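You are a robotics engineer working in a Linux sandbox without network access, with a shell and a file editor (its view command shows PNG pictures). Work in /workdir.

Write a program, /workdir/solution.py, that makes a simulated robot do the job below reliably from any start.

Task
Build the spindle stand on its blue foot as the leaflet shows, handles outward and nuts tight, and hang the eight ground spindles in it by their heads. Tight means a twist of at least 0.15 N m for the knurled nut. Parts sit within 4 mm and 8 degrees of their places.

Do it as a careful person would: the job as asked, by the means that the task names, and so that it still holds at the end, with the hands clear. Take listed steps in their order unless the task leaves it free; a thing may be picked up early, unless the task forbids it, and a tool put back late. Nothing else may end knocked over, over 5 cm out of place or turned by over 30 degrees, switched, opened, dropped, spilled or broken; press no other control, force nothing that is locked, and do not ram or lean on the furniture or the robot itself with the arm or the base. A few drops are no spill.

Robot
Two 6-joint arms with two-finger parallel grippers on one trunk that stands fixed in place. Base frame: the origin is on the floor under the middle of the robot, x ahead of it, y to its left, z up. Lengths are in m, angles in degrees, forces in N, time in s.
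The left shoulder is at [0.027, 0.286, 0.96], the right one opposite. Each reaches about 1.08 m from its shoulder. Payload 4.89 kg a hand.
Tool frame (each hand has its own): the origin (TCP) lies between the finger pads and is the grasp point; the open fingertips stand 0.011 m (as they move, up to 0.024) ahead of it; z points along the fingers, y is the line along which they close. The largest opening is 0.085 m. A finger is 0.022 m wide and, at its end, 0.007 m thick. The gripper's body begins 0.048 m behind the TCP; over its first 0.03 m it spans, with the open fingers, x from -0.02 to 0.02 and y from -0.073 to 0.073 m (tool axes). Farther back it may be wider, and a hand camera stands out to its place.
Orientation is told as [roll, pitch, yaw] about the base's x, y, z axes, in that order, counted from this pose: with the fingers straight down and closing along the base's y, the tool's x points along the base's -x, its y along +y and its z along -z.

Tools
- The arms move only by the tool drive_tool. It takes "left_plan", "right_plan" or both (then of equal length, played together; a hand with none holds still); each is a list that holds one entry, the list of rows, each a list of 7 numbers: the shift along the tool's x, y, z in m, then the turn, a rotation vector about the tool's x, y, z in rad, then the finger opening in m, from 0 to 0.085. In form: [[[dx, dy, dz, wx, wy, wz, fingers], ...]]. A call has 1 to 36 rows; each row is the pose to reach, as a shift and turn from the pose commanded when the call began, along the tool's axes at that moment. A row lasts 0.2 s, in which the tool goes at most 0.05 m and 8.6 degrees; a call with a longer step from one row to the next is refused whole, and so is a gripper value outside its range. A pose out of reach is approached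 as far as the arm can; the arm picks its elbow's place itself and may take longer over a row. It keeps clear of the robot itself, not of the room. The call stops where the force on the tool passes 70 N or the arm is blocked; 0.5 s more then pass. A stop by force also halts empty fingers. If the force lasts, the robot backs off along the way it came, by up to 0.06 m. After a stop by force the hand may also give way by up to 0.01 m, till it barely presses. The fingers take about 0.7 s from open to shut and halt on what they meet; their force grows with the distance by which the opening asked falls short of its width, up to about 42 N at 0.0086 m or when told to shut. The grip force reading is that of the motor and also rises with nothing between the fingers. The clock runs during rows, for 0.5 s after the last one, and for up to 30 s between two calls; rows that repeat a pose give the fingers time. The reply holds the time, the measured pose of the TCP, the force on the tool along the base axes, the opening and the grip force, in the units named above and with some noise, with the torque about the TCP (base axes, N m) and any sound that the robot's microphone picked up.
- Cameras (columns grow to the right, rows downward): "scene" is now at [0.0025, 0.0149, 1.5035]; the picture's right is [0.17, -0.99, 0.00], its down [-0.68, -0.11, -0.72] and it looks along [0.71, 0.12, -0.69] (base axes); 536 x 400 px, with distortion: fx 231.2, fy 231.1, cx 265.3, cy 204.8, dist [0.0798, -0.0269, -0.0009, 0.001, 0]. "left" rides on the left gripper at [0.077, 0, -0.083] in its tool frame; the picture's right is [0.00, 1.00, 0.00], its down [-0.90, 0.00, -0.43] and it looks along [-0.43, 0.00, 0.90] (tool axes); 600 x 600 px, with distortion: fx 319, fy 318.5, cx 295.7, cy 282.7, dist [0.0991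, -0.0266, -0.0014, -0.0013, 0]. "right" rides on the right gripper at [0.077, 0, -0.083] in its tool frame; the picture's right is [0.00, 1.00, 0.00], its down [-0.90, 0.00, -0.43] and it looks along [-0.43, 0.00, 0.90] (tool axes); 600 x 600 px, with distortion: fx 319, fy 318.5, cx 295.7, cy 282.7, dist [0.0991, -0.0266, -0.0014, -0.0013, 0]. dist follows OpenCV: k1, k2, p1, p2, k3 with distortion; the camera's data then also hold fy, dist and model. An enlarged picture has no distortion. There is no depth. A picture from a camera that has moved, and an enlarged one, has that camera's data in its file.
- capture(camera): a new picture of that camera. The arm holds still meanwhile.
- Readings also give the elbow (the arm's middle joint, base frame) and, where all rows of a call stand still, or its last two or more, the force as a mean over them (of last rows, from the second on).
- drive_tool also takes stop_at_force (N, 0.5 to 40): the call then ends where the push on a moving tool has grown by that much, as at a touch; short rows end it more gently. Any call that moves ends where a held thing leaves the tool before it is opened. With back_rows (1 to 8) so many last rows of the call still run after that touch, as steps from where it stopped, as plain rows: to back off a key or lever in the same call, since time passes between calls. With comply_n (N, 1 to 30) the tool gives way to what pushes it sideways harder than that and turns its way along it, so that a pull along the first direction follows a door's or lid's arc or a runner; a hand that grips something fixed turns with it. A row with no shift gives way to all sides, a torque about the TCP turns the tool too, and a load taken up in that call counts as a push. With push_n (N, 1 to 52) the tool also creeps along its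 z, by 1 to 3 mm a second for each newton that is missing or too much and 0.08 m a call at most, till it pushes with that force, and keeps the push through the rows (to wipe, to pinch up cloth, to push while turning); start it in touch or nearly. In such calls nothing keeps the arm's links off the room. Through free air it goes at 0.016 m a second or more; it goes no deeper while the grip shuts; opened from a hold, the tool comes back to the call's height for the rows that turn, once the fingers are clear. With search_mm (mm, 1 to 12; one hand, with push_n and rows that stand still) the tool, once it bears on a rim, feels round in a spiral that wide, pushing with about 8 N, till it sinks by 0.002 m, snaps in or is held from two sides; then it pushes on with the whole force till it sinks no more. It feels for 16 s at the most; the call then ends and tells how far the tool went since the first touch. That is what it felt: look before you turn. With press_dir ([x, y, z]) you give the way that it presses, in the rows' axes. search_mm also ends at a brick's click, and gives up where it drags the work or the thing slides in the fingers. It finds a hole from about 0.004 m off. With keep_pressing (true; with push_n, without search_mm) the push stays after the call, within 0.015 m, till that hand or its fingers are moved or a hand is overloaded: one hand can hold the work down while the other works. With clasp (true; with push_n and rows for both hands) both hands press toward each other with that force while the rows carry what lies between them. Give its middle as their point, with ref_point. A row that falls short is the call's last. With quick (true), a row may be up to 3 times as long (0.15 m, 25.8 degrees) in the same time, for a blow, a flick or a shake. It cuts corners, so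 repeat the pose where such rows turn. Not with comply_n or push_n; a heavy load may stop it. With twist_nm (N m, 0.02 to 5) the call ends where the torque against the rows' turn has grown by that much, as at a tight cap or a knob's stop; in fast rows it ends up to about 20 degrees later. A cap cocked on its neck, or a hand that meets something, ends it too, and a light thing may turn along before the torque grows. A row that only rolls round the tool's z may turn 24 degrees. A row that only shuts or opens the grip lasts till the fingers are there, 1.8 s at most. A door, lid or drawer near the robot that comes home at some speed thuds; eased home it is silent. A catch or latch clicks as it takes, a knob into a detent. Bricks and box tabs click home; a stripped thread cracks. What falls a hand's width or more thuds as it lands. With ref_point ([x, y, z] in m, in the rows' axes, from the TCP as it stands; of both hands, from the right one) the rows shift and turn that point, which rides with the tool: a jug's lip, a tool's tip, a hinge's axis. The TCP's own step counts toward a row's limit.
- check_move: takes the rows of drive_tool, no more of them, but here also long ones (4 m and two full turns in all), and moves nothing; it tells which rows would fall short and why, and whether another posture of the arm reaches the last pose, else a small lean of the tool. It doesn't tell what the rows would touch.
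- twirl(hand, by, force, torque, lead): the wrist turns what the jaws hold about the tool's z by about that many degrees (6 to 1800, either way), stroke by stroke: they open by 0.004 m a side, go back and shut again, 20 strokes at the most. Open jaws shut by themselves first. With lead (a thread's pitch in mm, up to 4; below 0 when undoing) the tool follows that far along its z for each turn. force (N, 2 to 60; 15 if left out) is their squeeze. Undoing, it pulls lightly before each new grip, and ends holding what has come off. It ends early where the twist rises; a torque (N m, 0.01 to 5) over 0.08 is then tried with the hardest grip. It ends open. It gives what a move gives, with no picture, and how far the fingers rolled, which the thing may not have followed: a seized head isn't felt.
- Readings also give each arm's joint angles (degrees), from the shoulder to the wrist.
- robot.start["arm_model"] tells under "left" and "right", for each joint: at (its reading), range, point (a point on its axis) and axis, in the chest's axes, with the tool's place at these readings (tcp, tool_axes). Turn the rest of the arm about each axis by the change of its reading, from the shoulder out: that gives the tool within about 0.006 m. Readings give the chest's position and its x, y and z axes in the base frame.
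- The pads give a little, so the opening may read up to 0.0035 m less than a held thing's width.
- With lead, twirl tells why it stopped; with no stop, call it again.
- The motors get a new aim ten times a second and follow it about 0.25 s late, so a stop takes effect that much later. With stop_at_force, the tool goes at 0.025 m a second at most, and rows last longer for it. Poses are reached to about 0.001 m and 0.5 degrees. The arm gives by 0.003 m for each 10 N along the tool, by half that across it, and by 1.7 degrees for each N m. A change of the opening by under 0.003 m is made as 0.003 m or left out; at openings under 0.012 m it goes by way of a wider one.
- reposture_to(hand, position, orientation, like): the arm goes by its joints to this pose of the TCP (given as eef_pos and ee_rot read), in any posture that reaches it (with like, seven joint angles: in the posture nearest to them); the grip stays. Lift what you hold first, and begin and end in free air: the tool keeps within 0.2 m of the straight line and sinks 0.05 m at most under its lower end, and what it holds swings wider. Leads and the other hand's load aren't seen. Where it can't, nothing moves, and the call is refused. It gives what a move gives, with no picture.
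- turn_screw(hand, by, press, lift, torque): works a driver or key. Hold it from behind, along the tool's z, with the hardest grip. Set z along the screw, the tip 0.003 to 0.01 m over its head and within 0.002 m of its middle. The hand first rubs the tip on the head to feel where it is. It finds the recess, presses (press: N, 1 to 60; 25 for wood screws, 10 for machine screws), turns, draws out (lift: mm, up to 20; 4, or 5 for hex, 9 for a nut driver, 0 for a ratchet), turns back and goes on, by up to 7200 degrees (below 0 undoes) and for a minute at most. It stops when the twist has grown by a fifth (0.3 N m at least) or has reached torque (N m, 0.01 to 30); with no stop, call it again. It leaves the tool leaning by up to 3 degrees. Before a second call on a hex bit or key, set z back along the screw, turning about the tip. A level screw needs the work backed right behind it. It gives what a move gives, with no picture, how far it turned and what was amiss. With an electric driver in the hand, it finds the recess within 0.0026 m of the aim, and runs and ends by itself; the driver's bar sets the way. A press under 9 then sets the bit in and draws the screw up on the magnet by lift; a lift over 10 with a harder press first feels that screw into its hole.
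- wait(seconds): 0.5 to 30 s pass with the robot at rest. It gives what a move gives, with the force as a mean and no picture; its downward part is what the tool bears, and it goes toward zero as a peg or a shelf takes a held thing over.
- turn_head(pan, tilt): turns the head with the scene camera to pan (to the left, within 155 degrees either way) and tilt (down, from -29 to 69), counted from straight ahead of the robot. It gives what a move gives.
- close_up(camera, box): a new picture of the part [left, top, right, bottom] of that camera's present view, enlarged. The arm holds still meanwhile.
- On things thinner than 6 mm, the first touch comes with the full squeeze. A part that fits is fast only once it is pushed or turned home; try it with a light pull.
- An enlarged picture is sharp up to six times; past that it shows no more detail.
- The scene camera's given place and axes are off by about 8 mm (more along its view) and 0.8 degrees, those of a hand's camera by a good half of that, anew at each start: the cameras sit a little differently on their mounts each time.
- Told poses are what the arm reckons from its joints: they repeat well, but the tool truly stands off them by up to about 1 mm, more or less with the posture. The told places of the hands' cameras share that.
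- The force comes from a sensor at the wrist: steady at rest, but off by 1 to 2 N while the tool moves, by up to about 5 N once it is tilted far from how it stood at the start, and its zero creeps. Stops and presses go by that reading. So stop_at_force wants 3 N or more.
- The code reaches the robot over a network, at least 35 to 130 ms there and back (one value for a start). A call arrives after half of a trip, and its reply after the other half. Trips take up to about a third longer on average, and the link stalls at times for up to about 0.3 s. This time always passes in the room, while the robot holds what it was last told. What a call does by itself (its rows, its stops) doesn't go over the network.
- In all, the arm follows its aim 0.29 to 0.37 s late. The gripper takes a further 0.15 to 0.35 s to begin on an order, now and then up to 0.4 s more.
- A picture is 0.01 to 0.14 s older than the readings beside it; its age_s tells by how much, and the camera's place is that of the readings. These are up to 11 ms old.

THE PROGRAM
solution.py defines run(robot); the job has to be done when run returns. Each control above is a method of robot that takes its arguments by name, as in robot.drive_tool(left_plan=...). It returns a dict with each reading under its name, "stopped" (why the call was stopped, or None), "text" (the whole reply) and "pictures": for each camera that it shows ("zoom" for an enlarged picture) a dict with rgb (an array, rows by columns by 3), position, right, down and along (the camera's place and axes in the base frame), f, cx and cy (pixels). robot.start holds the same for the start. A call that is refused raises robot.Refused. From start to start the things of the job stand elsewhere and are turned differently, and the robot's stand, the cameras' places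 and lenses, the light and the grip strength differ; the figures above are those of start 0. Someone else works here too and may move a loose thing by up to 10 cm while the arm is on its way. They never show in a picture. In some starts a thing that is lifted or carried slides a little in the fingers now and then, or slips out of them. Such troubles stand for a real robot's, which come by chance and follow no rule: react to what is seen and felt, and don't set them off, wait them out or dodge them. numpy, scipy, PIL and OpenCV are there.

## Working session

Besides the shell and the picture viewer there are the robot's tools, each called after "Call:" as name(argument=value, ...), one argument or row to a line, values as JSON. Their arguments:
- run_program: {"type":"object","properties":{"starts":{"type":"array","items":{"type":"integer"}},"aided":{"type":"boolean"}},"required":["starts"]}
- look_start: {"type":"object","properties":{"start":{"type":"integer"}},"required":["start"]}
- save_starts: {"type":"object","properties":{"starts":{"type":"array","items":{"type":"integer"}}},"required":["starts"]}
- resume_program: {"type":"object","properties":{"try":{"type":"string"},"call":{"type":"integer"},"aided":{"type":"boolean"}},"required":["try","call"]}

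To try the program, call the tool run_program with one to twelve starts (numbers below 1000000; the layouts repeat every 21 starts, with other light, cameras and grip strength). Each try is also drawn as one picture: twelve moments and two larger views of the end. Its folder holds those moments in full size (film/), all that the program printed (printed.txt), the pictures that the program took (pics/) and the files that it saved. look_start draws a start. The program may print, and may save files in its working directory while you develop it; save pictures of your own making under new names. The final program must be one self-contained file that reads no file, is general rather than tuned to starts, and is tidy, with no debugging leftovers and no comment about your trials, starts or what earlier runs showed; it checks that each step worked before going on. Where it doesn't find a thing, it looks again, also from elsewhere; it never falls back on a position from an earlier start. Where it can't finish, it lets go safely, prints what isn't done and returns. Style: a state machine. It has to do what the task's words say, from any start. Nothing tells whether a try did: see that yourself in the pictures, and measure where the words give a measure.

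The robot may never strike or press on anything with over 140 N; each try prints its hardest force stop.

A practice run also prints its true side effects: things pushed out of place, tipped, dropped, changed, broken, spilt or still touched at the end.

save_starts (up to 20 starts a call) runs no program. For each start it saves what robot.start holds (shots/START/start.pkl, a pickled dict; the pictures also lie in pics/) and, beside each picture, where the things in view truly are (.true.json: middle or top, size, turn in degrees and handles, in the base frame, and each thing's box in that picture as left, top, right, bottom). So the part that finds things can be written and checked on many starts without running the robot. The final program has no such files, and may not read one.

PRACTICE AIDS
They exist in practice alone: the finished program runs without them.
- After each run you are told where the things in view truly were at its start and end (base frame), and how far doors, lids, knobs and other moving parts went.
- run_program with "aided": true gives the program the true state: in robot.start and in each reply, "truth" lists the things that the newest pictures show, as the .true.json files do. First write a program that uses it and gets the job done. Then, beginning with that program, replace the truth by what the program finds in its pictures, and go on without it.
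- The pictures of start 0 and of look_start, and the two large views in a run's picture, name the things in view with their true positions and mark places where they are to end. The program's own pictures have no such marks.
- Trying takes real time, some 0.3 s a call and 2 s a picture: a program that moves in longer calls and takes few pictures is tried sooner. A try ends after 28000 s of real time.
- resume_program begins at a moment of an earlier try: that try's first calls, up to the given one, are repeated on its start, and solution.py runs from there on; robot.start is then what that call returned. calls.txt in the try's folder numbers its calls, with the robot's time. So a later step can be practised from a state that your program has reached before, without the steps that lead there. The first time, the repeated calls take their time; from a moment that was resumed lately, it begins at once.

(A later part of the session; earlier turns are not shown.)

View /workdir/pics/m.png

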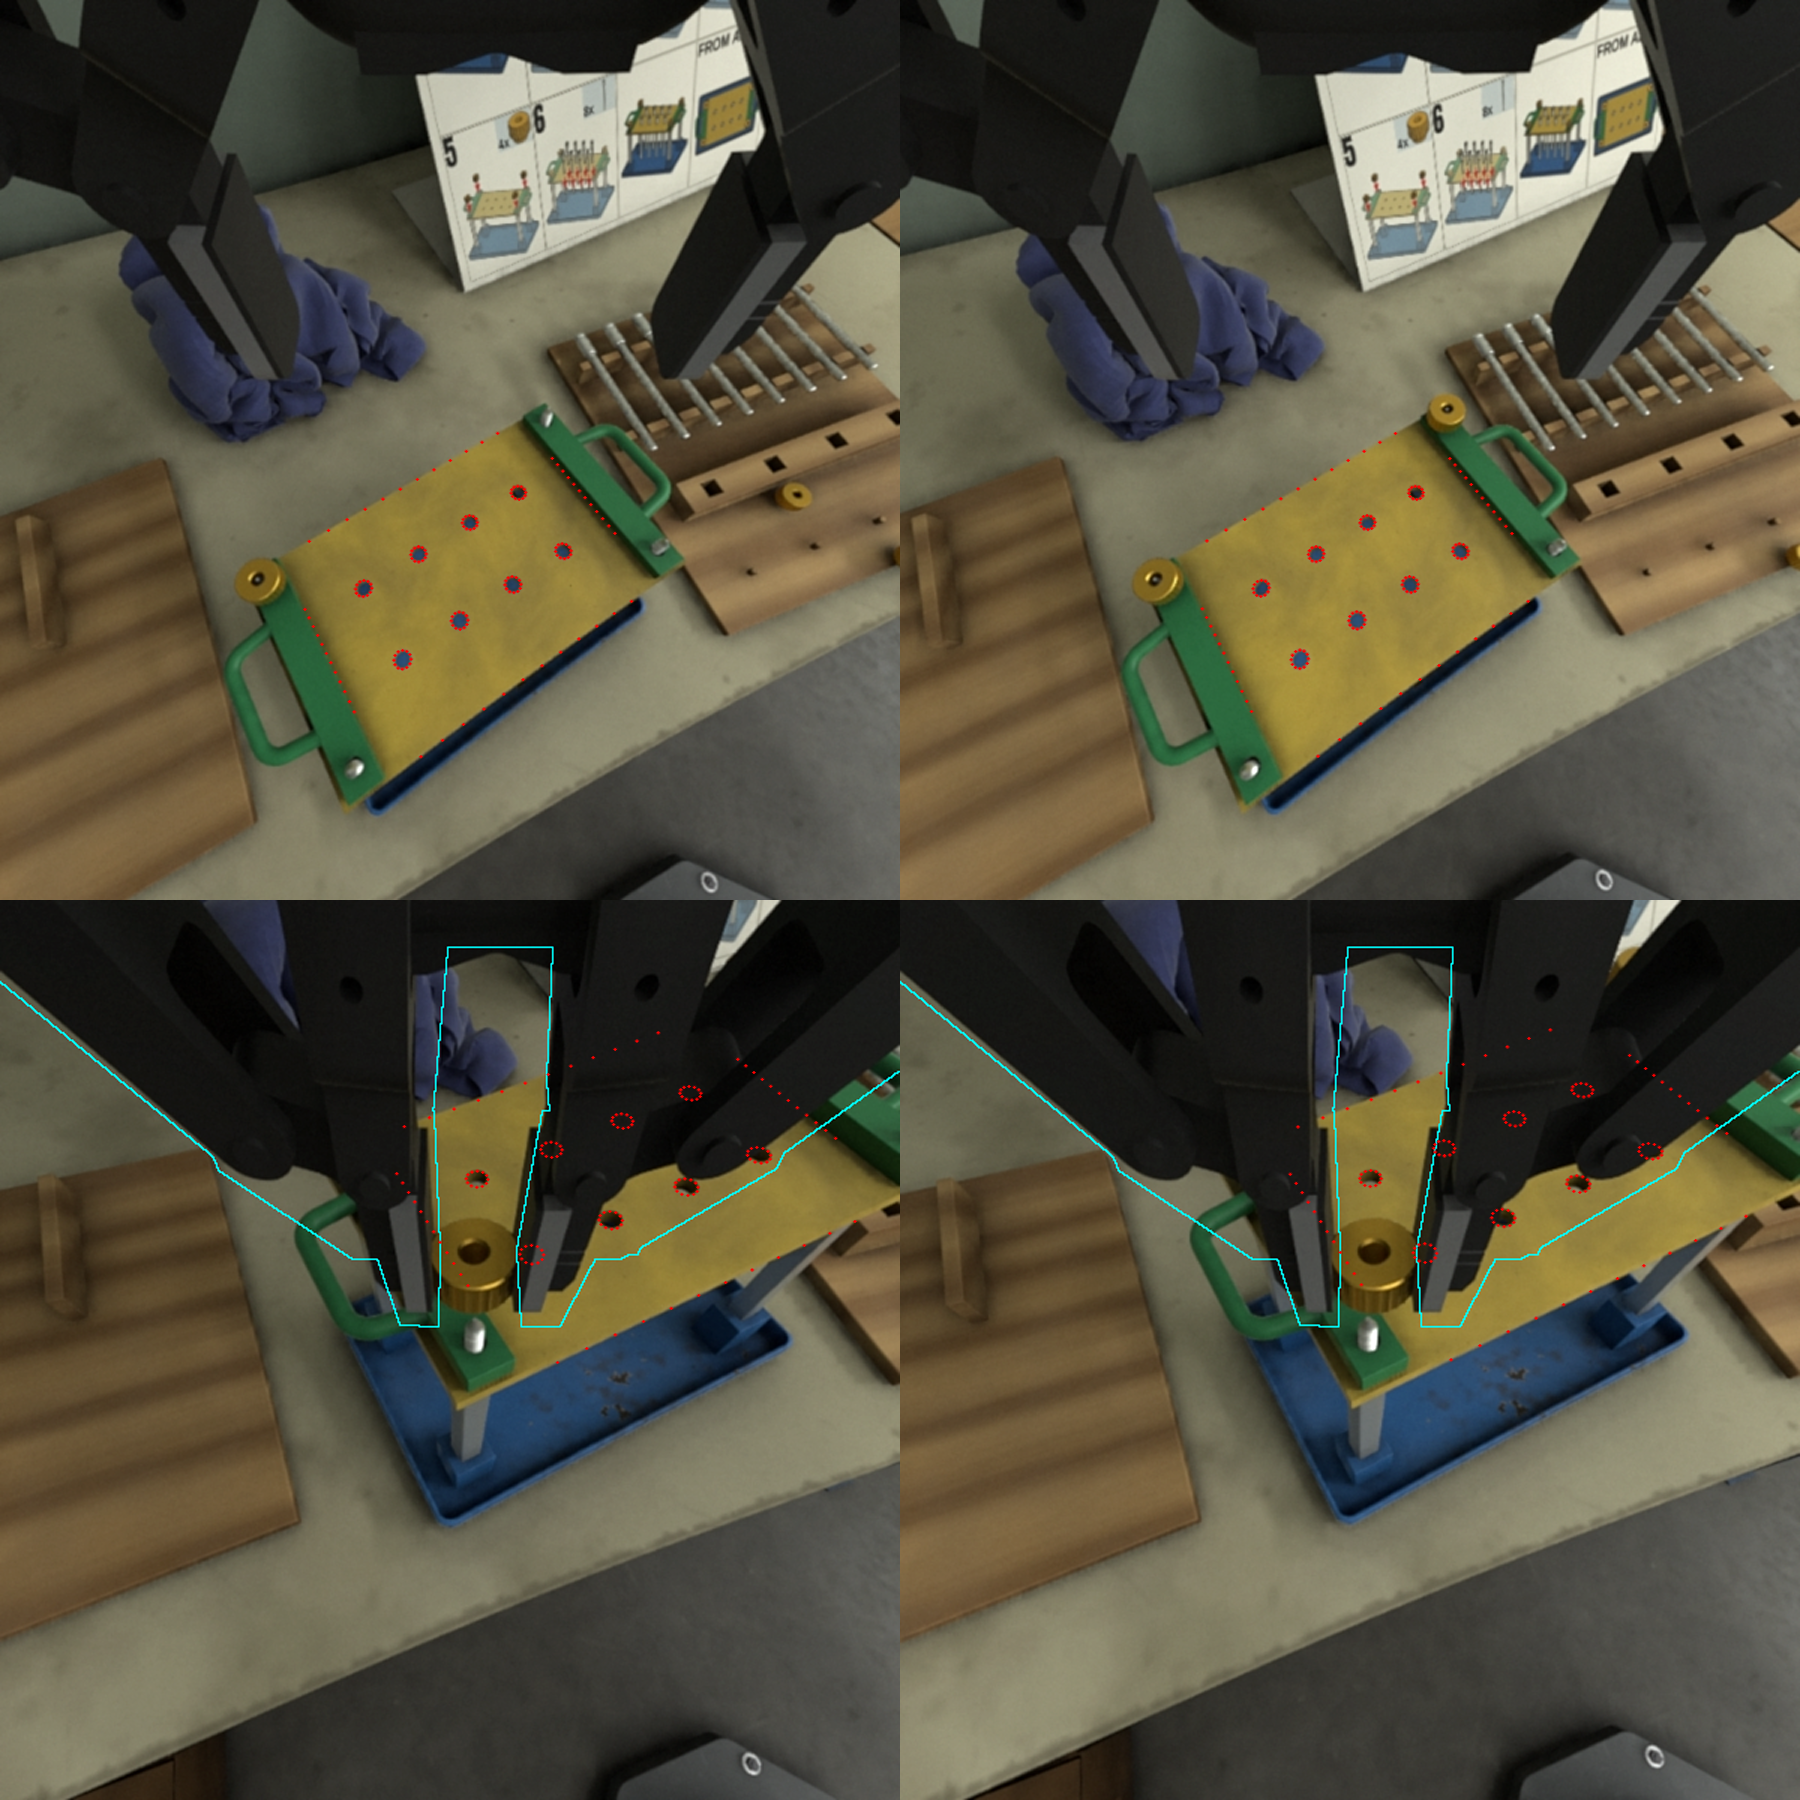

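```bash
cd /workdir && grep -n "def follow_plate" -A9 src/*.py && cat dev/ed.py && cat dev/final.py
```

```text
src/50_bench.py:303:    def follow_plate(self, view, reach=0.006):
src/50_bench.py-304-        """Measure the stand again by the plate that lies on it."""
src/50_bench.py-305-        guess, shape = self.stand @ Pose(PLATE_TOP * Z), plate_with(self.handles_on, self.spindles_in)
src/50_bench.py-306-        plate, share = follow([view], shape, guess, reach, 1, leeway(0.002, 0.002, yaw=0.4))
src/50_bench.py-307-        note("stand by plate", (plate.p - guess.p) * 1e3, plate.yaw - guess.yaw, share)
src/50_bench.py-308-        if share < 0.4:
src/50_bench.py-309-            raise Setback("the stand is no longer where it was")
src/50_bench.py-310-        self.stand = plate @ Pose(-PLATE_TOP * Z)
src/50_bench.py-311-
src/50_bench.py-312-    # -- the rack
def sub(f,a,b,n=1):
    f='/workdir/src/'+f if '/' not in f else f
    s=open(f).read(); assert s.count(a)>=1,(f,a); assert n!=1 or s.count(a)==1,(f,a,s.count(a)); open(f,'w').write(s.replace(a,b))
def cut(f,a,b,new):
    """replace from the start of a up to the start of b (None: the end)"""
    f='/workdir/src/'+f; s=open(f).read(); assert s.count(a)==1,(f,a,s.count(a)); i=s.index(a); j=len(s) if b is None else s.index(b,i+1)
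    open(f,'w').write(s[:i]+new+s[j:])
"""src/*.py without the development lines -> solution.py"""
import ast, glob, re, builtins
text = ''.join(open(f).read() for f in sorted(glob.glob('/workdir/src/*.py')))
text = '\n'.join(l for l in text.split('\n') if not re.match(r'\s*(note\(|checkpoint\(self\))', l))
text = re.sub(r'\n{4,}', '\n\n\n', text)
tree = ast.parse(text)
assert 'note(' not in text and '__import__' not in text
for fn in ast.walk(tree):
    if isinstance(fn, ast.FunctionDef):
        st = {n.id for n in ast.walk(fn) if isinstance(n, ast.Name) and isinstance(n.ctx, ast.Store)} | {a.arg for a in fn.args.args}
        ld = {n.id for n in ast.walk(fn) if isinstance(n, ast.Name) and isinstance(n.ctx, ast.Load)}
        if st - ld - {'_', 'self'}: print('unused in', fn.name, st - ld - {'_', 'self'})
used = {n.id for n in ast.walk(tree) if isinstance(n, ast.Name) and isinstance(n.ctx, ast.Load)} | {n.attr for n in ast.walk(tree) if isinstance(n, ast.Attribute)}
defined = {n.name for n in ast.walk(tree) if isinstance(n, (ast.FunctionDef, ast.ClassDef))}
top = {t.id for n in tree.body if isinstance(n, ast.Assign) for x in n.targets for t in ast.walk(x) if isinstance(t, ast.Name)}
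imports = {(a.asname or a.name) for n in tree.body if isinstance(n, (ast.Import, ast.ImportFrom)) for a in n.names}
states = {s.lower() for s in re.findall(r'(\w+) = auto', text)}
print('never used:', {d for d in (defined | top | imports) - used - states if not d.startswith('__')} - {'run'})
stored = {n.id for n in ast.walk(tree) if isinstance(n, ast.Name) and isinstance(n.ctx, ast.Store)} | {a.arg for n in ast.walk(tree) if isinstance(n, ast.arguments) for a in n.args + n.kwonlyargs + [x for x in (n.vararg, n.kwarg) if x]} | {n.name for n in ast.walk(tree) if isinstance(n, ast.ExceptHandler)}
print('undefined:', {n.id for n in ast.walk(tree) if isinstance(n, ast.Name)} - stored - defined - imports - set(dir(builtins)))
print('long lines:', [(i + 1, len(l)) for i, l in enumerate(text.split('\n')) if len(l) > 130], 'lines', text.count('\n'))
open('/workdir/final.py', 'w').write(text)
```

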